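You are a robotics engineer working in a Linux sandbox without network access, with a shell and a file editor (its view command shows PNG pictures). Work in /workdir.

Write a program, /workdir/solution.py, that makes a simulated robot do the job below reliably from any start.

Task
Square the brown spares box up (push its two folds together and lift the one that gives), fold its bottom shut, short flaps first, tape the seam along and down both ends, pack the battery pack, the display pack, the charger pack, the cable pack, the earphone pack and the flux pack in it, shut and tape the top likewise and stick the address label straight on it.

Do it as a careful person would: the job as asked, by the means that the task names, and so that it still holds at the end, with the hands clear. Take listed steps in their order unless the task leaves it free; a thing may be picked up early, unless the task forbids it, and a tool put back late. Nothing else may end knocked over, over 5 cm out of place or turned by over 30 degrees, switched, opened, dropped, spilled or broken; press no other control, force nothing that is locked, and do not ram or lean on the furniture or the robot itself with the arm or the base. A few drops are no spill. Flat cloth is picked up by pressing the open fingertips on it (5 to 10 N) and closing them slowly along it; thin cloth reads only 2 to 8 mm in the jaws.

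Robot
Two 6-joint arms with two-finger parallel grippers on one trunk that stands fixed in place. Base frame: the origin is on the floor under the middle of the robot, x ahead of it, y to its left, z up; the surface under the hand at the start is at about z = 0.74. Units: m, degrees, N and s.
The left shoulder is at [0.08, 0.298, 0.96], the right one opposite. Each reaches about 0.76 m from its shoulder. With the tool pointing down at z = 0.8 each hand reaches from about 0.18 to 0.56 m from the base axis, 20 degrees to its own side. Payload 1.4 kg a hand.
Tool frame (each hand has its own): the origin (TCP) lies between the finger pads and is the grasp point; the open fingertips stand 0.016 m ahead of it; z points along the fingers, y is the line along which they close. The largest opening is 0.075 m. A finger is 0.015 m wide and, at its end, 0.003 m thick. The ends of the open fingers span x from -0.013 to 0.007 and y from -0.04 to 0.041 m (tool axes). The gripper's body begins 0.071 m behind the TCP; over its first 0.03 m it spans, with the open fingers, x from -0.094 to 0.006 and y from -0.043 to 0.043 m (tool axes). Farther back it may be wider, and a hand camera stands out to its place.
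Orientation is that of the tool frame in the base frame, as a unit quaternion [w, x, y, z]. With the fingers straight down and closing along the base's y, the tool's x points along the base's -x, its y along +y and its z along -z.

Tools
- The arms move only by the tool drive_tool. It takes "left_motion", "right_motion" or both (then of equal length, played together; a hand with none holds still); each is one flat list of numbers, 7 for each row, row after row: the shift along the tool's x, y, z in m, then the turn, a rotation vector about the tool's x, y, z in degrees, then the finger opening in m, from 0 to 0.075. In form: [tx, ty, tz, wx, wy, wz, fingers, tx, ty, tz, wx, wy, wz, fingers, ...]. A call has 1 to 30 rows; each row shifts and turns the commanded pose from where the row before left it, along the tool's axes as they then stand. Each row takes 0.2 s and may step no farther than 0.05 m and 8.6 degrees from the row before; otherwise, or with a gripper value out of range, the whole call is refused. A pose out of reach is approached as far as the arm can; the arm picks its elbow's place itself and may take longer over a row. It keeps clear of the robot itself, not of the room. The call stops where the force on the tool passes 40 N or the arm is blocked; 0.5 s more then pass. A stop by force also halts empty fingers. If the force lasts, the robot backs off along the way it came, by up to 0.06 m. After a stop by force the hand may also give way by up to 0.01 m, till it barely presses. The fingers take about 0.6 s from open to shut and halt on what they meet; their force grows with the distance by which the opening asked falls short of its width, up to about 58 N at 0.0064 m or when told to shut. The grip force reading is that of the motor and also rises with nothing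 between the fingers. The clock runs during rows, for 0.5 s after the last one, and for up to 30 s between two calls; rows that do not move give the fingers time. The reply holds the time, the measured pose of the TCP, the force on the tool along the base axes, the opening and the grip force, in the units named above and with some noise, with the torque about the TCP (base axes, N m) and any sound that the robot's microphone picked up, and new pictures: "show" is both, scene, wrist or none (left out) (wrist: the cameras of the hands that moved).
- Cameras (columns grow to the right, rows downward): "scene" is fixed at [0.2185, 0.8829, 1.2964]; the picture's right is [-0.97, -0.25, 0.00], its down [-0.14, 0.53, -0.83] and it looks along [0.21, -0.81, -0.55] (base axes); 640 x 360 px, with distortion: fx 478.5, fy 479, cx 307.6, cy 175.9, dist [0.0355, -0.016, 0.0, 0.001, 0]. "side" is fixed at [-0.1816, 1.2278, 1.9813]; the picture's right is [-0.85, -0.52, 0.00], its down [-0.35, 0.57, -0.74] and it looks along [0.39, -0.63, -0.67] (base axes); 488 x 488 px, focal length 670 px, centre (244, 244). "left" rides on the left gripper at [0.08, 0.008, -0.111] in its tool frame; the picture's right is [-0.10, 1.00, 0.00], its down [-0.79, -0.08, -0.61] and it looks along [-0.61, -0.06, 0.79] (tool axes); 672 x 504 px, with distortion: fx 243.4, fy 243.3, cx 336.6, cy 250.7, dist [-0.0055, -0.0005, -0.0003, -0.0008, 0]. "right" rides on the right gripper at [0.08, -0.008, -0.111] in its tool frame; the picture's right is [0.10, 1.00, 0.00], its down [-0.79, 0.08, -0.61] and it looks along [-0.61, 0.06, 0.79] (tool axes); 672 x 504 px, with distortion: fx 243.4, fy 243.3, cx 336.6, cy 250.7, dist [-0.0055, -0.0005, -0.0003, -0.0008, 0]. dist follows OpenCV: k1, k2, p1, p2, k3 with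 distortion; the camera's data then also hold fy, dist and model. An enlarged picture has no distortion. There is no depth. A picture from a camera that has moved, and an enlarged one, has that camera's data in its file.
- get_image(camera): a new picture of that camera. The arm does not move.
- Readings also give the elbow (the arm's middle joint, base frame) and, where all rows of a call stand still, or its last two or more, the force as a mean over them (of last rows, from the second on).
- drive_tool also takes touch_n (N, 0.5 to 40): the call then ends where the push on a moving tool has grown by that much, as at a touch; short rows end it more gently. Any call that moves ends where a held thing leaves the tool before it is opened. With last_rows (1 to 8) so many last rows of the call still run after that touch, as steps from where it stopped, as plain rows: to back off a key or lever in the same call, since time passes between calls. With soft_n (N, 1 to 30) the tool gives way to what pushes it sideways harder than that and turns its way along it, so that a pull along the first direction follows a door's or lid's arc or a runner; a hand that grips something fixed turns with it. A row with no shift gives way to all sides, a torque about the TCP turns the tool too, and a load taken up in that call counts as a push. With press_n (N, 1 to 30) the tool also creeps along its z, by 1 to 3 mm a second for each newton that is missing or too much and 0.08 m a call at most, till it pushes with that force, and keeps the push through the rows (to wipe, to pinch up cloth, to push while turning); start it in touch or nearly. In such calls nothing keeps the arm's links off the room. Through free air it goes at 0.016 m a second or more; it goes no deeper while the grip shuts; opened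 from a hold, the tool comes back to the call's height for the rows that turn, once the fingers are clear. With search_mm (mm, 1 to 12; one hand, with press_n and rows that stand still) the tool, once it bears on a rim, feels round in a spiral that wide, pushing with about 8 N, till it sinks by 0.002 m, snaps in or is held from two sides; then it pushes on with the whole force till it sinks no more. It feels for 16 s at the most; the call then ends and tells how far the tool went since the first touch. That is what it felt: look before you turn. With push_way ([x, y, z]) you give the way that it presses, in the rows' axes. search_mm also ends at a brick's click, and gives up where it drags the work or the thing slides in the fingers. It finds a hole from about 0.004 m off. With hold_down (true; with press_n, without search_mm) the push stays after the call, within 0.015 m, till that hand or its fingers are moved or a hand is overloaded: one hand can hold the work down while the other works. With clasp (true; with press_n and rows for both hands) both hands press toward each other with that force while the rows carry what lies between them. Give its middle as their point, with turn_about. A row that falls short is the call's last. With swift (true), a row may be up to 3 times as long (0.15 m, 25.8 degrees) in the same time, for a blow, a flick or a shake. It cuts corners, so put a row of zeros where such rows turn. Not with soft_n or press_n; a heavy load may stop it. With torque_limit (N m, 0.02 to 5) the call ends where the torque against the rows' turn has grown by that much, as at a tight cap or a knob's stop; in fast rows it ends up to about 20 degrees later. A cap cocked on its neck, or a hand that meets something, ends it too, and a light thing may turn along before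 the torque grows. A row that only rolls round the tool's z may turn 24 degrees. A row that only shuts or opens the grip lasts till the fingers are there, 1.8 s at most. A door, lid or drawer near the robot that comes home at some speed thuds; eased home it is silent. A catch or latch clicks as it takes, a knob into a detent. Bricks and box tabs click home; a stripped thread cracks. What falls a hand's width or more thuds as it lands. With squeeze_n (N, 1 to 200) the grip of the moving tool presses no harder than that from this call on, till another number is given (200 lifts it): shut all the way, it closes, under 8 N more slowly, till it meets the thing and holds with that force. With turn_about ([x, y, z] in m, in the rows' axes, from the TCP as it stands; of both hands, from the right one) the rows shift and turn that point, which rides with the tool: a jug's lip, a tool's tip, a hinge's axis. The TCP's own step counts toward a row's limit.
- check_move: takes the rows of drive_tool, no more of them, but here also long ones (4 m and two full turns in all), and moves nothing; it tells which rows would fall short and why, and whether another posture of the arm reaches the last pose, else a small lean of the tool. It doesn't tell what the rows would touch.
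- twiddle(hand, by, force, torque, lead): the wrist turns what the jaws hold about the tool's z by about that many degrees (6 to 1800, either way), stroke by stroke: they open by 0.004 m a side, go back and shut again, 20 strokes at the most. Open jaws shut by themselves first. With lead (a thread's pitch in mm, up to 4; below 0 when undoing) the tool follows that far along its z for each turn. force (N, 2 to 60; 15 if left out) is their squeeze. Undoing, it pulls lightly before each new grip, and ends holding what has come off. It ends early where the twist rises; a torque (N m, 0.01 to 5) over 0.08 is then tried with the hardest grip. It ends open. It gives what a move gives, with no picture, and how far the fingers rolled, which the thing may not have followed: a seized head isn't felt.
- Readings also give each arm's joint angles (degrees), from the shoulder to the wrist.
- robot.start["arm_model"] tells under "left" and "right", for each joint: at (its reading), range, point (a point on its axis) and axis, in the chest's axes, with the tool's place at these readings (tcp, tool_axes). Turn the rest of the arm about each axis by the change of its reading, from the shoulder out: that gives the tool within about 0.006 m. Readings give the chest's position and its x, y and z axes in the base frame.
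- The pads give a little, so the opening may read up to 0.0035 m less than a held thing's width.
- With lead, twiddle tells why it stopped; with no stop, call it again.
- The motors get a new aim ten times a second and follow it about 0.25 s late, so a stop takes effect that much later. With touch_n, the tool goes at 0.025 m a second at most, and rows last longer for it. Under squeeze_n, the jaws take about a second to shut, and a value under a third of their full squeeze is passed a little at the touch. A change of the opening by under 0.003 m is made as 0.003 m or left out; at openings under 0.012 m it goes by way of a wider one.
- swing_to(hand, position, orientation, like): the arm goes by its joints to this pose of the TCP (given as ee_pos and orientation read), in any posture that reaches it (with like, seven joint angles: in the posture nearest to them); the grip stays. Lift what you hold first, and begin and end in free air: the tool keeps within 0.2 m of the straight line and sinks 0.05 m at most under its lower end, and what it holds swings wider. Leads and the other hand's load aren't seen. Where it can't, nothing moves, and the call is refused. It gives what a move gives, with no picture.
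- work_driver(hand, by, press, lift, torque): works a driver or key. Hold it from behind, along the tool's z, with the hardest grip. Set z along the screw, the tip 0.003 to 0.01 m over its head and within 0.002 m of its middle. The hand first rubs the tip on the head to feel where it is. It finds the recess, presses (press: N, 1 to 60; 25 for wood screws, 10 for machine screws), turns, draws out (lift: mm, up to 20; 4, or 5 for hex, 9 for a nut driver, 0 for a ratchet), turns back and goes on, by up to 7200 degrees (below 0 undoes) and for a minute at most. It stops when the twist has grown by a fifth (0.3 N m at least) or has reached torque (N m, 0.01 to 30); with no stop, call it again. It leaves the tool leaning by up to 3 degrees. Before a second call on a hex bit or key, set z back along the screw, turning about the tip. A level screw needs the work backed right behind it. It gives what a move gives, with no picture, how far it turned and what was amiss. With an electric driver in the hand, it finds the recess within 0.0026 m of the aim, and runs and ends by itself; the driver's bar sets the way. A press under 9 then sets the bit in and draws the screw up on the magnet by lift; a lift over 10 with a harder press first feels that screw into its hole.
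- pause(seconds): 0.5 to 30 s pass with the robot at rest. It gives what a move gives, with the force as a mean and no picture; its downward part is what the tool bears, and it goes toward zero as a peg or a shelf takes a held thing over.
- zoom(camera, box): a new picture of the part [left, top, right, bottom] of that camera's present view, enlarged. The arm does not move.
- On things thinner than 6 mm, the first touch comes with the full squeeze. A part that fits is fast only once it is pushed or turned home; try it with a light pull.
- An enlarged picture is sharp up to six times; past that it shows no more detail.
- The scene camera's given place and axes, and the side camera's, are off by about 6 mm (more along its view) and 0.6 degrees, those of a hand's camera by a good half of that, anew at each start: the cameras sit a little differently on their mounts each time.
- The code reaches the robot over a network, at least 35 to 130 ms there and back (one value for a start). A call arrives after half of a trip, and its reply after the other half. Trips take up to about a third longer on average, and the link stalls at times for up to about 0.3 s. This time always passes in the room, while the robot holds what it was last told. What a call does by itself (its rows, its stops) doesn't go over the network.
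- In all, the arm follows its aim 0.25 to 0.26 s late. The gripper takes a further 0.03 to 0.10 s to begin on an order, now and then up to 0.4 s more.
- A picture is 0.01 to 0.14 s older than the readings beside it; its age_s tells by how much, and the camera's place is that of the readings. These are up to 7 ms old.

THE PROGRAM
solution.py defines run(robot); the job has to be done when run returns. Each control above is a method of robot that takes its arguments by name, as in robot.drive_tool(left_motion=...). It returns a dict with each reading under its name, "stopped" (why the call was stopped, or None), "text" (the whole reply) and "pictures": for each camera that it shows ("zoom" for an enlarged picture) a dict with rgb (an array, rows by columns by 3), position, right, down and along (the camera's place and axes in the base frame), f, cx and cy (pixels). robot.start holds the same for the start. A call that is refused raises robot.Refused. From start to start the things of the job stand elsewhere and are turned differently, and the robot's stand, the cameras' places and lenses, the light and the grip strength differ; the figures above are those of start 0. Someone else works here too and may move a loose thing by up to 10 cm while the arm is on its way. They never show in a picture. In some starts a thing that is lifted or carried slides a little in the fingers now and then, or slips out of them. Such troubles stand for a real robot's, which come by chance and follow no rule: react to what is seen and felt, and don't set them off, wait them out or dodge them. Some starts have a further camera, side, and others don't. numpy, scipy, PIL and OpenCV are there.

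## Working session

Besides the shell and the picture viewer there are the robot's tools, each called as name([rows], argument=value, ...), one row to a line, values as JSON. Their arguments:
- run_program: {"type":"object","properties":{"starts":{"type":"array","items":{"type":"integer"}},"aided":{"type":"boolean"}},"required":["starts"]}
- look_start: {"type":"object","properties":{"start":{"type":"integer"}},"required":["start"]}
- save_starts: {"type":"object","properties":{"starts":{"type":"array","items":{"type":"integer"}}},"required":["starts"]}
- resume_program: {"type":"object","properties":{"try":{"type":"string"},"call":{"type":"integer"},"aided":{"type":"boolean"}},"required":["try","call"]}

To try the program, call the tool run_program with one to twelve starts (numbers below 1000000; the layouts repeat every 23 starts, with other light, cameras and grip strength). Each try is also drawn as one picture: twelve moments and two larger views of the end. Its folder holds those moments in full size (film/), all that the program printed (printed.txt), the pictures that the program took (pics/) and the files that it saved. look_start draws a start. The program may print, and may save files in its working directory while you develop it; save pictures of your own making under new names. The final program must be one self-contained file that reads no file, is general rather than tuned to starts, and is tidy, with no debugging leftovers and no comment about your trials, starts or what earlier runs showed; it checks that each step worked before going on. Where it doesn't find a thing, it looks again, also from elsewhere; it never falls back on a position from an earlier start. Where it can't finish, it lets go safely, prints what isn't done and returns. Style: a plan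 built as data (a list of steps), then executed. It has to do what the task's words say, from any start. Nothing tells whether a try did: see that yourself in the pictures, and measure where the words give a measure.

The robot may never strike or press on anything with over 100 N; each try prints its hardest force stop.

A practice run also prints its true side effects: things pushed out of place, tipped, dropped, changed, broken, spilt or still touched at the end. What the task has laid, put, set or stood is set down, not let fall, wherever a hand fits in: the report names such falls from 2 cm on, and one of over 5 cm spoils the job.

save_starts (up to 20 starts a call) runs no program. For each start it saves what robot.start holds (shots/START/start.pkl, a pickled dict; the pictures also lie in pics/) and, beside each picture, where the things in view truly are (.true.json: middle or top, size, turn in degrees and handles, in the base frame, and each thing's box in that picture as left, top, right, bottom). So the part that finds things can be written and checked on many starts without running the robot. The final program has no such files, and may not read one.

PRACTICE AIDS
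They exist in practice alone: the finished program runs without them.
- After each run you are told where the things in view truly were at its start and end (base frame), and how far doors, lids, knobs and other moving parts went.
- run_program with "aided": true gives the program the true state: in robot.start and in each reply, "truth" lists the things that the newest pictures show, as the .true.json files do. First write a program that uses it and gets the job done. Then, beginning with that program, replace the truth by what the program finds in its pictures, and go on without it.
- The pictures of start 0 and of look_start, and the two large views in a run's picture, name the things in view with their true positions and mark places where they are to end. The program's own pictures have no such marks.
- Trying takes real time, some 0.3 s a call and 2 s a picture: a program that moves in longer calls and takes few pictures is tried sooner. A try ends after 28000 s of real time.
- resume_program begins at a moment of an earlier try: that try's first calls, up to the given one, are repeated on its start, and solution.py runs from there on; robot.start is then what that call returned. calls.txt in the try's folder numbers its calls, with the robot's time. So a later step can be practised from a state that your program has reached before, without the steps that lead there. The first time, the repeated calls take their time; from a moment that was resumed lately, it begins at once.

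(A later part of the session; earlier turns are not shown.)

```bash
cd /workdir && cat prog/c_job.py prog/d_packs.py
```

```text
# ---------------------------------------------------------------- the job


class Job:
    """What is known about the things on the table, and the ways to look at them."""

    def __init__(self, robot):
        self.body = Body(robot)
        self.left, self.right = self.arms = self.body.arms
        self.stock = {arm: Viewpoints(arm) for arm in self.arms}
        self.survey = []
        self.box = self.middle = self.grip = self.carried = None
        self.flaps, self.floor = np.zeros(8), LOW_CLEAR

    def box_outline(self):
        return box_shape(self.middle, self.flaps, *self.box)

    def picture(self, arm):
        return View(arm, self.body.call('get_image', camera=arm.name)['pictures'][arm.name])

    def look(self, targets, avoid=(), floor=None):
        """Takes each hand to where it sees its points, and a picture there."""
        floor = floor or self.floor
        self.body.rise(*targets, height=floor + 0.01)
        self.body.swing({arm: self.stock[arm].best(points, floor, avoid=[view.reading for view in avoid if view.arm is arm])
                         for arm, points in targets.items()}, floor)
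        return [self.picture(arm) for arm in targets]

    def hover(self, goals):
        return self.body.hover(goals, self.floor + 0.01)

    def rise(self, *arms):
        return self.body.rise(*arms, height=self.floor + 0.01)

    def park(self, *arms):
        """Takes the hands up and out to their own sides."""
        if arms:
            self.hover({arm: Goal(vec(0.3, 0.28 * arm.side, 0.98), frame(0.35 * X - Z, -X)) for arm in arms})

    def sight(self, arm, shape, colour, pose, yaws, region):
        """Looks at a thing where it was last seen, and farther round if it is not there."""
        views = []
        for reach in (0.04, 0.13, 0.13, 0.3):
            around = patch(-reach, reach, -reach, reach) + level(pose, 0)
            for _ in range(2):
                views += self.look({arm: around}, views)
            found = find(views, shape, colour, region & (range_from(pose) < reach + 0.16), yaws)
            if found is not None:
                return found
        raise Trouble('it is not where it was')


def balance(views, measure, tint):
    """Sets each camera's colour cast so that what is measured in its views has this tint, as a rule."""
    for arm in {view.arm for view in views}:
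        arm.cast = arm.cast + np.median(np.hstack([measure(view).reshape(3, -1) for view in views if view.arm is arm]), 1) - tint


def find(views, shape, colour, region, yaws):
    """The place and yaw of a thing that lies on the table within the region, or None."""
    low, high = np.concatenate(shape).min(0), np.concatenate(shape).max(0)
    body = printed(colour) if low[2] == 0 else colour
    image = plan_view(views, body, TABLE + high[2]) * region
    if body is not colour:
        tinted = cv2.GaussianBlur(plan_view(views, colour, TABLE + high[2] / 2), (0, 0), 0.015 / CELL)
        image = image * plan_view(views, body, TABLE + 0.003) * ramp(tinted, 0.05, 0.25)
    for _ in range(3):
        guess, score = find_shape(image, shape, yaws)
        turns = (0, 90) if 0 < abs((high - low) @ (X - Y)) < 0.035 else (0,)
        fit = max((align(views, lambda *pose: placed(shape, *pose), guess + turn * Z, (0.015, 0.015, 20), body, (20, 14, 8, 5, 3, 3), spacing=4)
                   for turn in turns), key=lambda fit: fit.share)
        log('find', colour.__name__, guess, score, fit.values, fit.share, fit.count)
        if score > 0.15 and fit.share > 0.6 and fit.count > 15:
            return fit.values
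        image = image * ~footprint(placed(shape, *guess), 0.01)
    return None


def calibrate(job):
    """Finds the flat box, and from many views of it the errors of the joints and camera mounts."""
    for arm in job.arms:
        arm.opening = 0
    views, middle = [], patch(0.2, 0.66, -0.26, 0.3)
    for _ in range(2):
        views += job.look({arm: middle for arm in job.arms}, views, CLEAR)
    balance(views, lambda view: view.tints()[:, 440:500, 300:400], GRIPPER_TINT)
    rough = find_shape(plan_view(views, brown, TABLE + 0.008), lying_tube(0, 0, 0, 2), range(-150, 30, 4))[0]
    fit = align(views, lying_tube, (*rough, 2), (0.02, 0.02, 5, 0.01), brown, (30, 22, 14, 8, 5, 3, 3))
    log('rough', rough, fit[:4])
    corners = lying_tube(*fit.values).reshape(-1, 3)
    corners = corners[cv2.convexHull(corners[:, :2].astype(np.float32), returnPoints=False)[:, 0]]
    for k in range(10):
        ends = {arm: corners[corners[:, 1] * arm.side > fit.values[1] * arm.side] for arm in job.arms}
        views += job.look({arm: corners if k < 5 else ends[arm] for arm in job.arms}, views)
    inside = placed([patch(-0.15, 0.15, -0.09, 0.09, 0.008)], *fit.values[:3])[0][None]
    balance(views, lambda view: view.tints_at(inside), CARD_TINT)
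    fit = align(views, lying_tube, fit.values, (0.02, 0.02, 5, 0.01), brown, (30, 22, 14, 8, 5))
    fit = align(views, lying_tube, fit.values, (1e-4, 1e-4, 0.02, 0.01), brown, (30, 22, 14, 8, 5, 3, 3), learn=True)
    log('fine', fit[:4])
    job.survey, job.box = views, fit.values


def fixtures(job, top):
    """The cells that are off the table or under something that is not to be moved."""
    movable = [placed(pack_shape(PACKS[name]), *pose)[0] for name, pose in job.packs.items()]
    taken = (top < 0.6) & ~footprint([*movable, *lying_tube(*job.box), *placed(GUN_OUTLINE, *job.gun)], 0.025) & job.table
    return ~job.table | (GRID[..., 1] > 0.6) | (cv2.morphologyEx(taken.astype(np.uint8), cv2.MORPH_OPEN, np.ones((11, 11))) > 0)


def survey(job):
    """Looks over the table till its edges, the tape gun, the label and all packs are found."""
    views, sides = [], {job.left: patch(0.2, 0.75, 0.05, 0.6), job.right: patch(0.22, 0.78, -0.5, 0)}
    for _ in range(3):
        for _ in range(3):
            views += job.look(sides, views, CLEAR)
        seen = job.survey + views
        top = plan_view(seen, cream, TABLE)
        near, way = find_edge(top, [vec(x, 0, 0) for x in np.arange(0.11, 0.48, 0.002)], 0, 0.42)
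        side, left = find_edge(top, [near + 0.3 * way + y * Y for y in np.arange(-0.64, -0.3, 0.002)], 90, 0.27)
        job.edge, job.wall, job.depth = near[0], side[1], (GRID - near) @ way
        job.table = (job.depth > 0) & (job.depth < 0.65) & ((GRID - side) @ left > 0)
        job.gun = find(seen, GUN_SHAPE, scarlet, job.table & (GRID[..., 1] < 0.1), range(-180, 180, 8))
        job.label = find(seen, LABEL_SHAPE, white, job.table & (GRID[..., 1] < job.wall + 0.26), range(-180, 0, 10))
        if job.gun is not None and job.label is not None:
            job.loose = job.table & (job.depth < 0.5) & (GRID[..., 1] > job.wall + 0.25) & (GRID[..., 1] < 0.66)
            job.loose &= ~footprint(placed(GUN_SHAPE, *job.gun), 0.04)
            job.packs = {name: find(seen, pack_shape(pack), pack.colour, job.loose, range(0, 180, 15)) for name, pack in PACKS.items()}
            log('survey', job.edge, job.wall, job.gun, job.label, job.packs)
            if all(pose is not None for pose in job.packs.values()):
                job.fixed = fixtures(job, top)
                return
        job.survey = []
    raise Trouble('the tape gun, the label or a pack was not found')


# ---------------------------------------------------------------- moving the packs

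DRAG_REACH, PACK_TILT, PACK_DEPTH = 0.65, 9, 0.009


def pack_solid(name, pose):
    return placed(pack_shape(PACKS[name]._replace(colour=None)), *pose)[0]


def locate_pack(job, name):
    pose, pack = job.packs[name], PACKS[name]
    others = footprint([pack_solid(*other) for other in job.packs.items() if other[0] != name])
    job.packs[name] = job.sight(job.left if pose[1] > -0.03 else job.right, pack_shape(pack), pack.colour, pose,
                                range(0, 180, 15), job.loose & ~others)
    return job.packs[name]


def grasp_offset(name):
    """A pack is held off its middle, toward the wall that it will lie at, so that the hand fits in the box."""
    return min(0.017, PACKS[name].length / 2 - 0.01)


def pack_grasp(name, pose, turn, tilt):
    x = heading(pose[2] + turn)
    return Goal(level(pose, TABLE + PACKS[name].height - PACK_DEPTH) + grasp_offset(name) * x, frame(sin(tilt) * x - cos(tilt) * Z, x))


def raised(goal, height):
    return goal._replace(place=goal.place + height * Z)


def reachable(arm, goal, margin=4):
    """Whether the arm gets to the goal and a little above it."""
    return arm.margin(goal) > margin and arm.margin(raised(goal, 0.03)) > margin


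def find_grasp(arm, name, pose, tilts=(9, 3, 15, -3, -9, 21, -15, 27, -21)):
    """The turn and tilt with which the arm can take a pack by its width, or None."""
    turns = (90, -90) if PACKS[name].length > PACKS[name].width else (90, -90, 0, 180)
    for tilt in tilts:
        good = [turn for turn in turns if reachable(arm, pack_grasp(name, pose, turn, tilt))]
        if good:
            return min(good, key=lambda turn: abs(arm.solve(pack_grasp(name, pose, turn, tilt))[5])), tilt
    return None


def obstacles(job, name):
    """Everything that a pack could run into."""
    solids = [pack_solid(*other) for other in job.packs.items() if other[0] != name]
    return footprint(solids + placed(GUN_OUTLINE, *job.gun) + job.box_outline()) | job.fixed


def holds(arm, name):
    return -0.007 < arm.width - PACKS[name].width < 0.004


def pick_up(job, name, turn, tilt):
    """Takes a pack from the table with the left hand. False if it is not held."""
    body, arm = job.body, job.left
    goal = pack_grasp(name, job.packs[name], turn, tilt)._replace(opening=PACKS[name].width + 0.022)
    if job.hover({arm: goal}) and body.reach(arm, raised(goal, 0.022), 0.03) < 0.01 and body.reach(arm, goal) < 0.006:
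        rep('pick', arm)
        if body.grip(arm, 0, squeeze_n=14) and holds(arm, name):
            body.move({arm: raised(goal, 0.03)._replace(opening=0)}, 0.015)
            if holds(arm, name) and job.rise(arm) and holds(arm, name):
                job.carried = name, job.packs[name], turn, tilt
                return True
    body.grip(arm, goal.opening, squeeze_n=200)
    job.rise(arm)
    return False


def set_down(job, name, pose, turn, tilt):
    body, arm, goal = job.body, job.left, pack_grasp(name, pose, turn, tilt)
    job.hover({arm: goal})
    if holds(arm, name):
        body.move({arm: raised(goal, 0.02)})
        body.move({arm: raised(goal, -0.002)}, 0.008)
    body.grip(arm, PACKS[name].width + 0.018, squeeze_n=200)
    job.rise(arm)
    job.packs[name], job.carried = pose, None


def free_place(job, name, zone, turn, tilt):
    """A pose outside the zone where the held pack can be set down and taken up again, or None."""
    room = distance_to(obstacles(job, name) | ~job.loose)
    barred = (room < 0.052) | (distance_to(zone) < 0.054) | (range_from(job.left.shoulder) > 0.49)
    cost = np.abs(GRID[..., 0] - 0.3) - 0.3 * np.minimum(GRID[..., 1], 0.5) - 6 * np.minimum(room, 0.07) + 9 * barred
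    for _ in range(12):
        cell = np.unravel_index(cost.argmin(), cost.shape)
        if cost[cell] > 5:
            break
        for roll in (60, -60, 90, -90, 30, -30, 0):
            pose = vec(*GRID[cell][:2], yaw_of(job.left.shoulder - GRID[cell]) + roll - turn)
            if all(reachable(job.left, pack_grasp(name, pose, turn, angle), 6) for angle in (tilt, PACK_TILT)):
                return pose
        cost += 9 * (range_from(GRID[cell]) < 0.02)
    return None


def drag_way(job, name, zone):
    """A way for a pack out of the zone, if possible to where the left hand can take it."""
    taken, outline = obstacles(job, name), footprint([pack_solid(name, (*GRID[14, 14, :2], job.packs[name][2]))], 0, (29, 29))
    gap = distance_to(cv2.dilate(taken.astype(np.uint8), outline.astype(np.uint8)) > 0)
    reach = [range_from(arm.shoulder) for arm in job.arms]
    toll = 1 + 12 * ramp(gap, 0.02, 0) + 40 * (gap == 0) + 1000 * ((distance_to(job.fixed) < 0.025) | (np.minimum(*reach) > DRAG_REACH))
    prize = 80 * (reach[0] > 0.455) + 100 * reach[0] + 150 * ramp(gap, 0.03, 0.01) + 1e5 * ((distance_to(zone) < 0.054) | (reach[0] > DRAG_REACH))
    return route(toll, prize + 1000 * (GRID[..., 0] < 0.27), job.packs[name])


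def slide(body, paths, press):
    """Presses fingertips on something and takes it along their paths."""
    body.move({arm: path[0] for arm, path in paths.items()}, 0.006)
    pressed = {}
    for arm, path in paths.items():
        pulls = [0.45 * (b.place - a.place) / max(norm(b.place - a.place), 0.005) for a, b in zip(path, path[1:])]
        pressed[arm] = [goal._replace(force=press * (pull - Z)) for goal, pull in zip(path[:1] + path + path[-1:], [0, 0] + pulls + pulls[-1:])]
    body.play(pressed)
    body.move({arm: path[-1]._replace(place=arm.at()) for arm, path in paths.items()}, rows=2)


def drag(job, name, way):
    """Slides a pack along a way, or as far along it as one arm reaches, with a fingertip on its top."""
    parts = {arm: way[np.cumprod(np.linalg.norm((way - arm.shoulder) * FLAT, axis=1) < DRAG_REACH + 0.035) > 0] for arm in job.arms}
    arm = max(parts, key=lambda arm: len(parts[arm]))
    way = parts[arm]
    if len(way) < 2:
        raise Trouble(f'the {name} pack is out of reach')
    places = way[np.linspace(0, len(way) - 1, len(way) // 3 + 2).astype(int)] + (TABLE + PACKS[name].height) * Z
    paths = [[Goal(p, arm.lean(p + 0.015 * Z, -Z, side * cross(Z, p - arm.shoulder)), 0) for p in places] for side in (-arm.side, arm.side)]
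    path = max(paths, key=lambda path: min(min(arm.margin(goal) for goal in path), 3))
    log('way', way[::max(len(way) // 5, 1), :2], way[-1])
    job.park(*(other for other in job.arms if other is not arm and other.at()[1] * other.side < 0.2))
    if job.hover({arm: path[0]}) and job.body.move({arm: raised(path[0], 0.015)}):
        slide(job.body, {arm: path}, 7)
        rep('dragged', arm)
        job.packs[name] = vec(*arm.at()[:2], job.packs[name][2])
    job.rise(arm)


def clear_zone(job, zone):
    """Moves the packs out of a part of the table."""
    misses = dict.fromkeys(PACKS, 0)
    for _ in range(20):
        inside = [name for name, pose in job.packs.items() if (footprint([pack_solid(name, pose)]) & zone).any()]
        if not inside:
            return
        name = min(inside, key=lambda name: norm(job.packs[name][:2] - job.left.shoulder[:2]))
        if not (footprint([pack_solid(name, locate_pack(job, name))]) & zone).any():
            continue
        grasp = find_grasp(job.left, name, job.packs[name])
        place = grasp and free_place(job, name, zone, *grasp)
        log('clear', name, job.packs[name], grasp, place)
        if place is None or misses[name] % 3 == 2:
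            drag(job, name, drag_way(job, name, zone))
        elif pick_up(job, name, *grasp):
            set_down(job, name, place, *grasp)
        misses[name] += 1
        locate_pack(job, name)
        log('now', job.packs[name], DEV['T'].get(name + ' pack', {}).get('centre'), DEV['T'].get(name + ' pack', {}).get('tilt'))
    raise Trouble('the packs are still in the way')
```

```bash
cd /workdir && cat prog/g_gun.py prog/h_tape.py
```

```text
# ---------------------------------------------------------------- handling the tape gun

HANDLE, ROLLER, GUN_WEIGHT = vec(-0.05, -0.019, 0.02), vec(0.1415, -0.0505, 0.029), 4.2
Grip = namedtuple('Grip', 'way tilt slide depth', defaults=(0, 0, 0))
Grip.__doc__ = 'How the handle lies in the hand; way is 1 with the camera over the roll, -1 with it over the butt.'
TURNING, TAPING = Grip(-1, 0, -0.01, 0.005), Grip(1, 8)


def in_hand(grip):
    """The gun's axes and origin in the tool's frame."""
    axes = frame(sin(grip.tilt) * X - cos(grip.tilt) * Z, grip.way * X).T
    return axes, -axes @ (HANDLE + vec(grip.slide, 0, grip.depth))


def gun_goal(grip, place, axes, point):
    """The goal that brings a point of the gun to a place, with the gun turned to these axes."""
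    own, origin = in_hand(grip)
    return Goal(place, axes @ own.T, None, None, origin + own @ point)


def gun_lying(grip, pose):
    axes = rotation(pose[2] * Z)
    return gun_goal(grip, level(pose, TABLE) + axes @ HANDLE, axes, HANDLE)


def holds_gun(job):
    return 0.016 < job.right.width < 0.028


def bear(job, grip):
    """Allows for the gun's weight and size in the right hand, or for none."""
    job.grip, job.right.load, job.right.bulk = grip, None, HULL
    if grip:
        axes, origin = in_hand(grip)
        job.right.load, job.right.bulk = (GUN_WEIGHT, origin + axes @ vec(0.035, 0, 0.029)), np.vstack([HULL, origin + np.concatenate(GUN_OUTLINE) @ axes.T])


def check_grip(job):
    """Measures from the hub of the roll how the gun lies in the hand now. False if it has slid too far for taping."""
    view, (place, axes) = job.picture(job.right), job.right.chain(job.right.angles)[2:]

    def hub(tilt, slide, depth, aside):
        own, origin = in_hand(Grip(1, tilt, slide, depth))
        return [place + (origin + (GUN_SHAPE[1] + aside * Y) @ own.T) @ axes.T]

    for slip in (0, 1, 2, -1):
        guess = vec(*job.grip[1:], 0) + slip * vec(13, 0, 0.007, 0)
        fit = align([view], hub, guess, (10, 0.01, 0.002, 0.002), scarlet, (60, 40, 22, 14, 8, 5, 3, 3))
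        log('grip', fit.values, fit.share, fit.count, job.right.width)
        if holds_gun(job) and fit.share > 0.5:
            bear(job, Grip(1, *fit.values[:3]))
            return abs(job.grip.tilt - TAPING.tilt) < 9 and abs(job.grip.slide) < 0.012
    return False


def locate_gun(job):
    job.gun = job.sight(job.right, GUN_SHAPE, scarlet, job.gun, range(-180, 180, 8), GRID[..., 0] > 0)
    log('gun', job.gun, DEV['T'] and (DEV['T']['red tape gun']['centre'], DEV['T']['red tape gun']['yaw'], DEV['T']['red tape gun']['tilt']))
    return job.gun


def gun_in_reach(job, grip, pose, margin=1):
    return all(job.right.margin(raised(gun_lying(grip, pose), height), job.wall) > margin for height in (0, 0.06, 0.12))


def take_gun(job, grip):
    """Lifts the gun by its handle from where it was last seen. False if it is not held."""
    body, arm = job.body, job.right
    goal = gun_lying(grip, job.gun)._replace(opening=0.05)
    if job.hover({arm: goal}) and body.move({arm: raised(goal, 0.07)}):
        fit = align([job.picture(arm)], lambda *pose: placed(GUN_SHAPE, *pose), job.gun, (0.01, 0.01, 2), scarlet)
        log('close', fit[:4])
        if fit.share > 0.45 and norm((fit.values - job.gun)[:2]) < 0.012:
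            goal = gun_lying(grip, fit.values)._replace(opening=0.05)
            if body.move({arm: raised(goal, 0.035)}) and body.move({arm: goal}, 0.01) and body.grip(arm, 0, squeeze_n=200) and holds_gun(job):
                rep('grip', arm)
                bear(job, grip)
                body.move({arm: raised(goal, 0.11)._replace(opening=0)}, 0.02)
                rep('lifted', arm)
                if holds_gun(job):
                    return True
    bear(job, None)
    body.grip(arm, 0.05)
    job.rise(arm)
    return False


def lay_gun(job, pose):
    """Lays the held gun on the table. False if it slipped out on the way."""
    body, arm, goal = job.body, job.right, gun_lying(TAPING if job.grip.way > 0 else TURNING, pose)
    if holds_gun(job):
        job.hover({arm: goal})
    for height, step in ((0.1, 0.03), (0.035, 0.02), (0.003, 0.008)):
        if holds_gun(job):
            body.move({arm: raised(goal, height)}, step)
            rep(height, arm)
    laid = holds_gun(job)
    job.gun = pose if laid else vec(*arm.at(in_hand(job.grip)[1])[:2], pose[2])
    bear(job, None)
    body.move({arm: arm.goal()}, rows=3)
    rep('down', arm)
    body.grip(arm, 0.045)
    body.move({arm: raised(arm.goal(), 0.06 * laid)}, 0.02)
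    job.rise(arm)
    return laid


def gun_berth(job):
    """A pose for the gun, clear of the box's places, in which the hand can take it either way round."""
    boxes = [solid for pose in (CROSSWISE, FOR_TAPE, for_packing(job)) for solid in placed(tube(90, [0] * 8), *site(job, *pose))]
    room = distance_to(footprint(boxes, 0.012) | (job.fixed & (job.depth > 0)))
    outline = np.concatenate([patch(-0.15, -0.04, -0.048, 0.012), patch(0, 0.148, -0.055, -0.015), disc(0.039, 0.0075, 0.048, 0, 0)[:24]])
    places, choices = GRID[25:130:2, 35:160:2].reshape(-1, 3), []
    for yaw in [*range(-130, -25, 10), *range(40, 135, 10)]:
        gap = sample(room, cells(places[:, None] + outline @ rotation(-yaw * Z))).min(1)
        support = sample(job.depth.astype(np.float32), cells(places[:, None] + 0.03 * heading(yaw)))[:, 0]
        cost = np.linalg.norm(places - level(job.gun, 0), axis=1) + abs(yaw) / 1000 - 20 * np.minimum(gap, 0.035) - 20 * np.minimum(support, 0.07)
        choices += [(cost[k], *places[k, :2], yaw) for k in np.flatnonzero((gap > 0.008) & (support > 0.045))]
    for _, *pose in sorted(choices):
        if all(gun_in_reach(job, grip, vec(*pose), 9) for grip in (TAPING, TURNING)):
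            return vec(*pose)
    raise Trouble('there is no room to turn the tape gun')


def move_gun(job, pose):
    """Lays the gun at this pose, by way of its berth if no one grip reaches there."""
    laid = False
    for _ in range(8):
        miss = locate_gun(job) - pose
        if laid and norm(miss[:2]) < 0.02 and abs(wrap(miss[2])) < 12:
            return
        grip = max((TURNING, TAPING), key=lambda grip: (gun_in_reach(job, grip, job.gun), gun_in_reach(job, grip, pose)))
        laid = take_gun(job, grip) and lay_gun(job, pose if grip is TURNING else job.berth)
    raise Trouble('the tape gun does not get to its place')


def turn_gun(job):
    """Lays the gun so that the hand can take it the way round that taping needs."""
    job.home, job.berth = locate_gun(job), gun_berth(job)
    log('berth', job.berth)
    move_gun(job, job.berth)


def return_gun(job):
    move_gun(job, job.home)


# ---------------------------------------------------------------- taping

END, ROLLER_RADIUS, LEG = LENGTH / 2 + CARD, 0.012, 0.062


def press_down(job, goal, stages):
    """Presses the left hand on the box by stages of (height, force, opening), without letting it wander."""
    trim = np.zeros(3)
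    for height, force, opening in stages:
        pressing = raised(goal, height)._replace(opening=opening, force=trim - force * Z)
        job.body.play({job.left: [pressing] * 2})
        trim = trim + 0.6 * job.left.force_for((goal.place - job.left.at()) * FLAT)
        rep('press', job.left)
    return pressing


def hold_seam(job):
    """Shuts both long flaps with the left hand's two fingers."""
    middle, u, _ = rim(job, 0.003)
    goal = Goal(middle - 0.02 * u, frame(u - Z, -u), 0.07)
    job.hover({job.left: goal})
    job.body.move({job.left: raised(goal, 0.04)}, 0.012)
    peek('low')
    return press_down(job, goal, [(0.03, 2, 0.07), (0.02, 7, 0.06), (0.01, 12, 0.05), (0, 16, 0.044), (0, 22, 0.044)])


def hold_beside(job):
    """Moves the left hand off the seam and holds the box down beside it."""
    (middle, u, v), body, left = rim(job, 0.003), job.body, job.left
    goal, here = Goal(middle - 0.01 * u + 0.058 * v, frame(0.45 * u - Z - 0.55 * v, -u), 0), left.goal()
    body.move({left: here}, rows=2)
    body.move({left: raised(here, 0.015)})
    body.move({left: raised(goal, 0.015)})
    body.move({left: raised(goal, 0.002)}, rows=2)
    return press_down(job, goal, [(0, force, 0) for force in (3, 9, 18)])


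class Roller:
    """Leads the gun's roller round the box, with a set force against it and learnt forces along and across the seam.

    A place is (along, up) from the middle of the seam. The side is 0 on the first end wall, 90 on top, 180 on the last.
    """

    def __init__(self, job):
        self.job, self.hold, self.side, self.lean = job, None, 0, 0
        self.middle, self.u, self.v = rim(job, 0.003)
        self.effort, self.bias, self.ripped, self.cut = np.zeros(2), np.zeros(3), False, False

    def goal(self, along, up, lean):
        x, y = sin(lean) * self.u - cos(lean) * Z, sin(lean) * Z + cos(lean) * self.u
        return gun_goal(self.job.grip, self.middle + along * self.u + up * Z, np.column_stack([x, y, cross(x, y)]), ROLLER)

    def at(self):
        return (self.job.right.at(self.goal(0, 0, 0).point) - self.middle) @ np.column_stack([self.u, Z])

    def play(self, goals):
        """Moves the gun, and listens for the tape coming off its roll or parting. Low on the walls it may part."""
        job = self.job
        if self.cut or not holds_gun(job):
            raise Trouble('the tape has parted too soon' if self.cut else 'the tape gun has slipped')
        job.body.play({job.right: goals, job.left: [self.hold] * len(goals)})
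        self.ripped, self.cut = self.ripped or job.body.heard('rip'), job.body.heard('snap') and self.at()[1] > -0.031

    def check_feed(self):
        if not self.ripped:
            raise Trouble('the tape does not stick')
        self.ripped = False

    def leave(self):
        """Takes the gun off the box and above it."""
        along, up = self.at() + 0.022 * vec(cos(self.side), sin(self.side))
        for height in (up, max(up, 0.045)):
            self.job.body.move({self.job.right: self.goal(along, height, self.lean)}, rows=3)

    def glide(self, path, lean, pull):
        """Takes the roller round an edge without touching it, against the pull of the tape alone."""
        force = pull @ np.array([self.u, Z]) + self.bias
        self.play([self.goal(*place, lean)._replace(force=force) for place in path])
        log('glide', (self.at() * 1000).round(), (np.array(path[-1]) * 1000).round(), 'rip' * self.job.body.heard('rip'))

    def land(self, along, up, side, lean):
        """Presses the tape on at one place."""
        for force in (2, 4, 6):
            self.step(along, up, side, lean, force, gain=0.3)

    def step(self, along, up, side, lean, force, free=False, gain=0.6):
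        job, goal, self.side, self.lean = self.job, self.goal(along, up, lean), side, lean
        normal, ways = cos(side) * self.u + sin(side) * Z, np.array([cos(side) * Z - sin(side) * self.u, self.v])
        if not free:
            goal = shifted(goal, normal * np.clip((job.right.at(goal.point) - goal.place) @ normal, -0.012, 0.012))
        self.play([goal._replace(force=self.effort @ ways - force * normal)])
        miss = ways @ (goal.place - job.right.at(goal.point))
        log(f'side {side} lean {lean:.0f} at', (self.at() * 1000).round(), 'miss', (miss * 1000).round(), 'N', force, self.effort.round(1), 'rip' * job.body.heard('rip'))
        self.effort = np.clip(self.effort + gain * ways @ job.right.force_for(miss @ ways, goal.point), -5, 5)


def lay_first_leg(job, roller):
    """Sticks the tape's end on the first end wall and rolls up it. Tells where the roller runs on that wall."""
    wall = END + ROLLER_RADIUS
    job.body.move({job.right: roller.goal(wall + 0.02, -LEG, 0)}, 0.015)
    check_grip(job); gunrep(roller)
    for gap in (0.016, 0.012, 0.008, 0.004):
        roller.step(wall + gap, -LEG, 0, 0, 0, free=True)
    roller.bias = roller.effort[0] * Z + roller.effort[1] * roller.v
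    roller.land(wall - 0.006, -LEG, 0, 0)
    for up in np.arange(0.005 - LEG, -0.009, 0.005):
        roller.step(wall, up, 0, 0, 5.5)
    check_grip(job); gunrep(roller)
    roller.check_feed()
    return roller.at()[0]


def lay_seam(job, roller, wall):
    """Rolls round the first edge and along the seam. Tells how high the roller runs at its end."""
    roller.glide([(wall, -0.01), (wall, -0.002), (wall, 0.006), (wall, 0.014), (wall - 0.002, 0.02)], 0, vec(0, 0.4))
    roller.glide([(wall - 0.008, 0.022), (wall - 0.015, 0.021), (wall - 0.021, 0.019), (wall - 0.024, 0.016)], 0, vec(-0.4, 0))
    roller.effort[0] = 0.4
    roller.land(wall - 0.026, ROLLER_RADIUS, 90, 0)
    for k, along in enumerate(np.arange(wall - 0.034, 0.035, -0.008)):
        roller.step(along, ROLLER_RADIUS, 90, k / 2, 5.5)
    gunrep(roller)
    roller.hold = hold_beside(job)
    for k, along in enumerate(np.arange(0.028, -0.1, -0.01)):
        if k % 6 == 0:
            check_grip(job); gunrep(roller)
        roller.step(along, ROLLER_RADIUS, 90, np.interp(along, (-0.092, 0.03), (61, 5)), 5.5)
    roller.check_feed()
    return roller.at()[1]


def lay_last_leg(job, roller, wall, top):
    """Goes round the last edge and down the wall, and tips the blade into the tape.

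    The tape is pressed on high up, before the blade passes the edge, since loose tape would be cut there.
    """
    roller.step(wall + 0.028, top, 90, 61, 5)
    roller.bias = roller.effort[1] * roller.v
    roller.glide([(wall + inset, top + 0.002) for inset in (0.022, 0.014, 0.006, -0.002, -0.006)], 61, vec(-0.6, 0))
    roller.glide([(wall - gap, top - drop) for gap, drop in ((0.007, 0.005), (0.007, 0.012), (0.005, 0.018), (0.002, 0.023))], 61, vec(0, -0.4))
    roller.effort[0] = 0.4
    roller.land(wall, top - 0.026, 180, 61)
    gunrep(roller); zoom(roller.middle - 0.1 * roller.u, 0.1)
    for k, drop in enumerate(np.linspace(0.032, LEG + ROLLER_RADIUS, 8)):
        roller.step(wall, top - drop, 180, np.interp(k, (3, 7), (61, 55)), 5)
    check_grip(job); gunrep(roller)
    for lean in np.arange(50, 24, -4):
        roller.step(wall, top - LEG - ROLLER_RADIUS, 180, lean, 5)
        if job.body.heard('snap'):
            return
    raise Trouble('the tape is not cut')


def ready_gun(job):
    """Brings the gun before the first end wall. If it slides in the fingers on the way, it is taken anew."""
    body, right = job.body, job.right
    for _ in range(6):
        job.park(job.left)
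        if not gun_in_reach(job, TAPING, locate_gun(job)):
            move_gun(job, job.berth)
        if take_gun(job, TAPING):
            roller = Roller(job)
            if (check_grip(job) and job.rise(right) and holds_gun(job)
                    and body.swing({right: right.solve(roller.goal(0.18, 0.06, 0))}, job.floor - 0.01)):
                body.anchor(right)
                if body.move({right: roller.goal(0.18, 0, 0)}) and check_grip(job):
                    return roller
            lay_gun(job, job.berth)
        locate_box(job)
    raise Trouble('the tape gun does not stay firm in the hand')


def lay_strip(job):
    """Lays one strip over the seam and both ends, and puts the gun down. Tells what went wrong, if anything."""
    body, left, roller, fault = job.body, job.left, ready_gun(job), None
    roller.hold = hold_seam(job)
    try:
        wall = lay_first_leg(job, roller)
        lay_last_leg(job, roller, wall - 2 * (END + ROLLER_RADIUS), lay_seam(job, roller, wall))
    except Trouble as trouble:
        fault = trouble
        log('FAULT', trouble)
    roller.leave()
    gunrep(roller); zoom(roller.middle - 0.1 * roller.u, 0.1)
    body.move({left: left.goal()}, rows=2)
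    body.move({left: raised(left.goal(), 0.04)})
    job.park(left)
    lay_gun(job, job.berth)
    return fault


def tape(job):
    """Tapes the seam, and again if the strip was not whole or the flaps have come up."""
    ajar, shut = job.flaps, vec(90, 90, 90, 90, *job.flaps[4:])
    for _ in range(3):
        fault, job.flaps = lay_strip(job), shut
        locate_box(job, (job.middle, ajar))
        if not fault and job.flaps is shut:
            job.floor = job.middle + HALF + 0.03
            return
        shove(job, *FOR_TAPE)
    raise fault or Trouble('the tape does not hold the flaps')
```

```bash
cd /workdir && cat prog/f_flaps.py prog/i_pack.py; cat tmp/ed.py tmp/jobs.py; cat st.sh ev.sh lg.sh
```

```text
# ---------------------------------------------------------------- folding the flaps

def rim(job, height=0.0):
    """The middle of the box's upper end, and the ways along and across it."""
    u = heading(job.box[2])
    return level(job.box, job.middle + HALF + height), u, cross(Z, u)


def site(job, x, y, yaw):
    """The pose nearest to this one at which the box stands well on the table and clear of what is behind."""
    behind = GRID[job.fixed & (job.depth > 0.2) & (np.abs(GRID[..., 1] - y) < 0.12), 0].min(initial=1)
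    half = (LENGTH * abs(cos(yaw)) + WIDTH * abs(sin(yaw))) / 2
    return vec(min(max(x, job.edge + max(half - 0.01, 0.115)), behind - half - 0.015), y, yaw)


def shove(job, x, y, yaw):
    """Slides the standing box between two fingertips till it is at about this pose."""
    target = site(job, x, y, yaw)
    for _ in range(4):
        pose = job.box[:3]
        change = target - pose
        if norm(change[:2]) < 0.018 and abs(change[2]) < 5:
            return
        height = job.middle + 0.008
        take_between(job, level(pose, height), pose[2], 5)
        stages = [clasp(job, level(pose + k * change, height), pose[2] + k * change[2], 0, 5)
                  for k in np.linspace(0, 1, int(norm(change[:2]) / 0.01 + abs(change[2]) / 4) + 3)]
        job.body.play({arm: [stage[arm] for stage in stages + stages[-1:]] for arm in job.arms})
        rep('shoved'); peek()
        let_go(job, level(target, height), target[2])
        job.box[:3] = target
        locate_box(job)
    raise Trouble('the box does not go to its place')


def bend_short_flaps(job):
    """Bends both short flaps well past level, since they spring back, and draws the fingers out. Tells how far they went."""
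    body = job.body
    middle, u, v = rim(job, -CARD)

    def fingers(angle, radius, force=0.0, gap=0.0):
        goals, tilt = {}, np.interp(angle, (90, 150), (18, 12))
        for arm in job.arms:
            out = -arm.side * u
            place = middle + (LENGTH / 2 + gap - radius * sin(angle)) * out + radius * cos(angle) * Z - 0.009 * v
            goals[arm] = Goal(place, arm.lean(place, 0.25 * v - cos(tilt) * Z - sin(tilt) * out, sin(10) * out - cos(10) * v, 4), 0,
                              -force * (cos(angle) * out + sin(angle) * Z))
        return goals

    def sweep(stages):
        stages = [fingers(*stage) for stage in stages]
        body.play({arm: [stage[arm] for stage in stages] for arm in job.arms})

    def bent():
        return min(atan(LENGTH / 2 + (arm.at() - middle) @ u * arm.side, arm.at()[2] - middle[2]) for arm in job.arms)

    job.hover(fingers(0, 0.1, gap=0.03))
    body.move(fingers(0, 0.055, gap=0.02), 0.02)
    peek('before')
    for angles in np.split(np.linspace(7.5, 142.5, 18), 3):
        sweep((angle, np.interp(angle, (0, 60, 150), (0.055, 0.052, 0.044)), np.interp(angle, (0, 30), (2, 7))) for angle in angles)
        rep(bent()); peek()
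    for force in (8.5, 10, 12):
        if bent() < 144:
            sweep([(142.5, 0.045, force)] * 2)
            log('more', bent())
    body.pause(10 if bent() > 125 else 1)
    rep(bent()); peek()
    reached = bent()
    sweep([(145, 0.048, 3), (137, 0.053, 1), (130, 0.058)])
    sweep([(120, 0.064), (110, 0.068), (100, 0.068), (85, 0.068), (60, 0.06), (30, 0.06)])
    body.move(fingers(0, 0.1, gap=0.03))
    return reached


def fold_short_flaps(job):
    for _ in range(3):
        reached = bend_short_flaps(job)
        job.flaps[[1, 3]] = 90
        locate_box(job)
        if reached > 132:
            return
    raise Trouble('a short flap does not stay down')


def fold_long_flap(job, out, pusher, push, slope, backer, back):
    """Bends one long flap down to level while the other hand backs the opposite wall."""
    body, radius = job.body, 0.055
    middle, u, _ = rim(job, 0.001)
    back = back._replace(place=middle - (WIDTH / 2 + 0.002) * out - 0.012 * Z)
    angles = np.arange(-30, 120)
    gaps = 0.002 + (FLAP - radius) * np.tan(np.radians(np.maximum(slope - angles, 0)))
    angle, more, drift, aside, brace = -6, 1.5, 0, np.zeros(2), np.zeros(3)
    for _ in range(40):
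        aim = min(angle + 12, 93)
        along, normal = cos(aim) * Z - sin(aim) * out, cos(aim) * out + sin(aim) * Z
        force = aside @ (along, u) - (more + np.interp(aim, (0, 10, 50), (0, 2, 6))) * normal
        place = middle + (WIDTH / 2 + drift) * out + radius * along + np.interp(aim, angles, gaps) * normal
        body.play({pusher: [push._replace(place=place, force=force)], backer: [back._replace(force=brace - 0.85 * (force @ out) * out)]})
        miss = back.place - backer.at(back.point)
        drift, brace = np.clip(-miss @ out, -0.02, 0.02), np.clip(brace + 0.4 * backer.force_for(miss, back.point), -3, 3)
        reach = pusher.at(push.point) - middle - (WIDTH / 2 + drift) * out
        last, angle = angle, np.interp(atan(-reach @ out, reach[2]), angles - atan(gaps, radius), angles)
        short = np.hypot(radius, np.interp(angle, angles, gaps)) - np.hypot(reach @ out, reach[2])
        needed = pusher.force_for(short * (cos(angle) * Z - sin(angle) * out) - (reach @ u) * u, push.point)
        aside = np.clip(aside + 0.6 * needed @ np.column_stack([along, u]), (-4, -3), (4, 3))
        more = np.clip(more + 0.12 * (8 - (angle - last)), -3, 8)
        log('flap', round(angle), round(short * 1000), round(drift * 1000), more, aside.round(1), brace.round(1))
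        if angle > 80 and angle - last < 1.5:
            break
    body.pause(3)
    peek()
    push = push._replace(place=pusher.at(push.point))
    body.move({pusher: push, backer: shifted(back, -0.02 * out)}, rows=2)
    body.move({pusher: raised(push, 0.075)}, 0.015)
    if angle < 80:
        raise Trouble('a long flap does not go down')


def fold_long_flaps(job):
    body, left, right = job.body, job.left, job.right
    middle, u, v = rim(job, 0.001)
    slant, pair = frame(sin(35) * u - cos(35) * Z, -u), vec(-0.01, 0, 0.016)
    near = Goal(middle - 0.095 * v + 0.055 * Z, frame(0.36 * v - Z, -v), 0.06, None, pair)
    far = Goal(middle + 0.095 * v + 0.055 * Z, slant, 0, None, TIP + 0.003 * np.sign(-slant[:, 1] @ v) * Y)
    behind = far._replace(place=middle + 0.09 * v - 0.012 * Z, axes=rotation(-30 * u) @ slant)
    before = near._replace(place=middle - 0.087 * v - 0.012 * Z, axes=frame(0.9 * v - Z, -v))
    job.hover({left: shifted(behind, 0.02 * v), right: shifted(near, -0.01 * v)})
    body.move({left: behind, right: near}, 0.02)
    fold_long_flap(job, -v, right, near, 18, left, behind)
    body.move({left: far, right: shifted(before, 0.072 * Z - 0.018 * v)})
    body.move({right: before}, 0.02)
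    fold_long_flap(job, v, left, far, 10, right, before)
    job.rise(left, right)
    job.flaps[[0, 2]] = 50
    locate_box(job)


# ---------------------------------------------------------------- turning the box over and packing it

LYING = TABLE + CARD + WIDTH / 2


def tip_over(job, pivot, heights, middle):
    """Lifts the box between two fingertips through these heights, so that it swings round them, and sets it down."""
    yaw = job.box[2]
    take_between(job, pivot, yaw, 5.5)
    for height in heights:
        job.body.move(clasp(job, level(pivot, height), yaw, 0, 5.5), 0.008, 3)
        peek('tip')
    job.body.move(clasp(job, level(middle, heights[-1]), yaw, 0, 5.5), 0.012)
    job.body.move(clasp(job, middle, yaw, 0, 5.5), 0.008)
    let_go(job, middle, yaw)
    peek()


def turn_over(job):
    """Turns the box by two quarter turns, its taped end first toward the robot and then down."""
    stilts, lying, upright = (STILTS, job.flaps), (None, job.flaps), (UPRIGHT, np.roll(job.flaps, 4))
    for _ in range(5):
        if job.middle == STILTS:
            shove(job, *CROSSWISE)
            job.floor, v = 1.0, heading(job.box[2] + 90)
            tip_over(job, level(job.box, STILTS - 0.009) + 0.035 * v, (0.89, 0.925), level(job.box, LYING + 0.032))
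            job.box[:2], job.middle = job.box[:2] - 0.009 * v[:2], None
            locate_box(job, stilts)
        else:
            job.floor, v = 0.93, heading(job.box[2] + 90)
            pivot = level(job.box, LYING - 0.017) + 0.035 * v
            tip_over(job, pivot, (0.82, 0.835, 0.848, 0.856), level(pivot, UPRIGHT + 0.034))
            job.box, (job.middle, job.flaps) = vec(*(pivot - 0.017 * v)[:2], job.box[2], 180 - job.box[3]), upright
            locate_box(job, lying)
        if job.middle == UPRIGHT:
            return
    raise Trouble('the box does not turn over')


def for_packing(job):
    """A pose of the box with its length toward the left shoulder, at which that hand reaches into both its rows."""
    x, shoulder = site(job, 0.4, 0, -36)[0], job.left.shoulder
    y = shoulder[1] - np.sqrt(max(0.468 ** 2 - (x - shoulder[0]) ** 2, 0.22 ** 2))
    return x, y, min(atan(y - shoulder[1], x - shoulder[0]) + 8, -32)


def set_for_packing(job):
    shove(job, *for_packing(job))
    job.park(job.right)


def fetch(job, name):
    """Takes a pack in the left hand, so that it will hang level in the box. A far one is first brought nearer."""
    zone = footprint(job.box_outline(), 0.02)
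    for attempt in range(9):
        grasp = find_grasp(job.left, name, locate_pack(job, name))
        log('fetch', name, job.packs[name], grasp)
        if grasp is None or attempt % 3 == 2:
            drag(job, name, drag_way(job, name, zone))
        elif pick_up(job, name, *grasp):
            place = None if abs(grasp[1] - PACK_TILT) <= 6 else free_place(job, name, zone, *grasp)
            if place is None:
                return
            set_down(job, name, place, *grasp)
    raise Trouble(f'the {name} pack does not stay in the hand')


def lower_in(job, name, along, row, base):
    """Takes the held pack down between the flaps, moves it against the wall of its row and lets it go.

    False if it slipped out on the way there.
    """
    body, arm, pack = job.body, job.left, PACKS[name]
    out, low = 0.069 - pack.length / 2 + grasp_offset(name), TABLE + CARD + base + pack.height - PACK_DEPTH
    near = np.clip(0.8, low + 0.006, low + 0.028)

    def goal(across, z):
        middle, u, v = rim(job)
        place = level(middle, z) + along * u + across * row * v
        return Goal(place, arm.lean(place, 0.16 * row * v - Z + 3 * max(along, 0) * u, row * v, 4))

    def gets_to(stage):
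        body.reach(arm, stage, 0.015)
        miss = arm.at() - stage.place
        return max(norm(miss[:2]), miss[2]) < 0.013

    for _ in range(3):
        job.hover({arm: goal(0.025, 0.96)})
        if not holds(arm, name):
            return False
        way = [(0.03, 0.915), (out - 0.008, 0.885), (out - 0.008, 0.845), (out - 0.008, near + 0.012)]
        if all(gets_to(goal(*stage)) for stage in way):
            rep('near', arm)
            body.move({arm: goal(out + 0.003, near)}, rows=3)
            body.move({arm: goal(out + 0.001, low - 0.002)}, 0.008)
            rep('low', arm)
            body.grip(arm, pack.width + 0.007, squeeze_n=200)
            body.move({arm: goal(out - 0.005, 0.88)}, 0.02)
            body.move({arm: goal(0.03, 0.96)})
            return True
        rep('BLOCKED', arm)
        job.rise(arm)
        locate_box(job)
        job.park(job.right)
    raise Trouble(f'the {name} pack does not go into the box')


def put_in(job, name, along, row, base):
    """Packs one pack: along the box from its middle, in the far (1) or near (-1) row, on something this high."""
    job.floor = CLEAR
    for _ in range(3):
        fetch(job, name)
        packed, job.carried = lower_in(job, name, along, row, base), None
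        if packed:
            del job.packs[name]
            locate_box(job)
            job.park(job.right)
            packrep(job)
            return
    raise Trouble(f'the {name} pack is not in the box')
def ed(f,a,b,n=1):
    p='/workdir/prog/'+f; s=open(p).read(); assert s.count(a)>=1,(f,a[:60]); assert n==0 or s.count(a)==n,(f,a[:60],s.count(a)); open(p,'w').write(s.replace(a,b))
def func(f,name,text):
    import re
    p='/workdir/prog/'+f; s=open(p).read(); m=re.search(r'^def '+name+r'\(.*?(?=^\n\n\S|\Z)',s,re.S|re.M); assert m,name
    open(p,'w').write(s[:m.start()]+text.strip('\n')+'\n'+s[m.end():])
exec(open('/workdir/tmp/off.py').read())
def all_jobs():
    J=pickle.load(open('/workdir/tmp/jobs.pkl','rb')); out={}
    for s,d in sorted(J.items()):
        j=object.__new__(Job); j.__dict__.update(d); j.left,j.right=j.arms=Arm('left',1),Arm('right',-1); out[s]=j
    return out
#!/bin/bash
# st.sh [run] : where each start of a run ended
r=$(printf %03d ${1:-$((10#$(ls runs | tail -1 | cut -c1-3)))})
for d in runs/${r}_*; do echo "${d#runs/} | $(grep '====' $d/log.txt | tail -1 | cut -c1-70) | $(grep 'TROUBLE\|Error' $d/log.txt | head -2 | cut -c1-80 | tr '\n' ' ') | R$(grep -c REACH $d/log.txt) leant$(grep -c 'leant' $d/log.txt) stop$(grep -c 'stopped' $d/log.txt) thud$(grep -c thud $d/log.txt)"; done
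#!/bin/bash
# ev.sh [run] : stops, thuds, leans with their steps
r=$(printf %03d ${1:-$((10#$(ls runs | tail -1 | cut -c1-3)))})
for d in runs/${r}_*; do awk -v d=${d#runs/} '/====/{s=$3} /stopped|thud|leant|REACH|FAULT|BLOCKED/{print d, "step", s, substr($0,1,'${W:-200}')}' $d/log.txt; done
#!/bin/bash
# lg.sh [step] [run] : log of the last run from this step on
d=${2:+$(ls -d runs/$(printf %03d $2)_*)}; d=${d:-$(ls -d runs/$(ls runs | tail -1 | cut -c1-3)_*)}
for x in $d; do echo "## $x"; sed -n "/==== ${1:-0} /,\$p" $x/log.txt | grep -v "\] find " | cut -c1-${W:-190}; done
```

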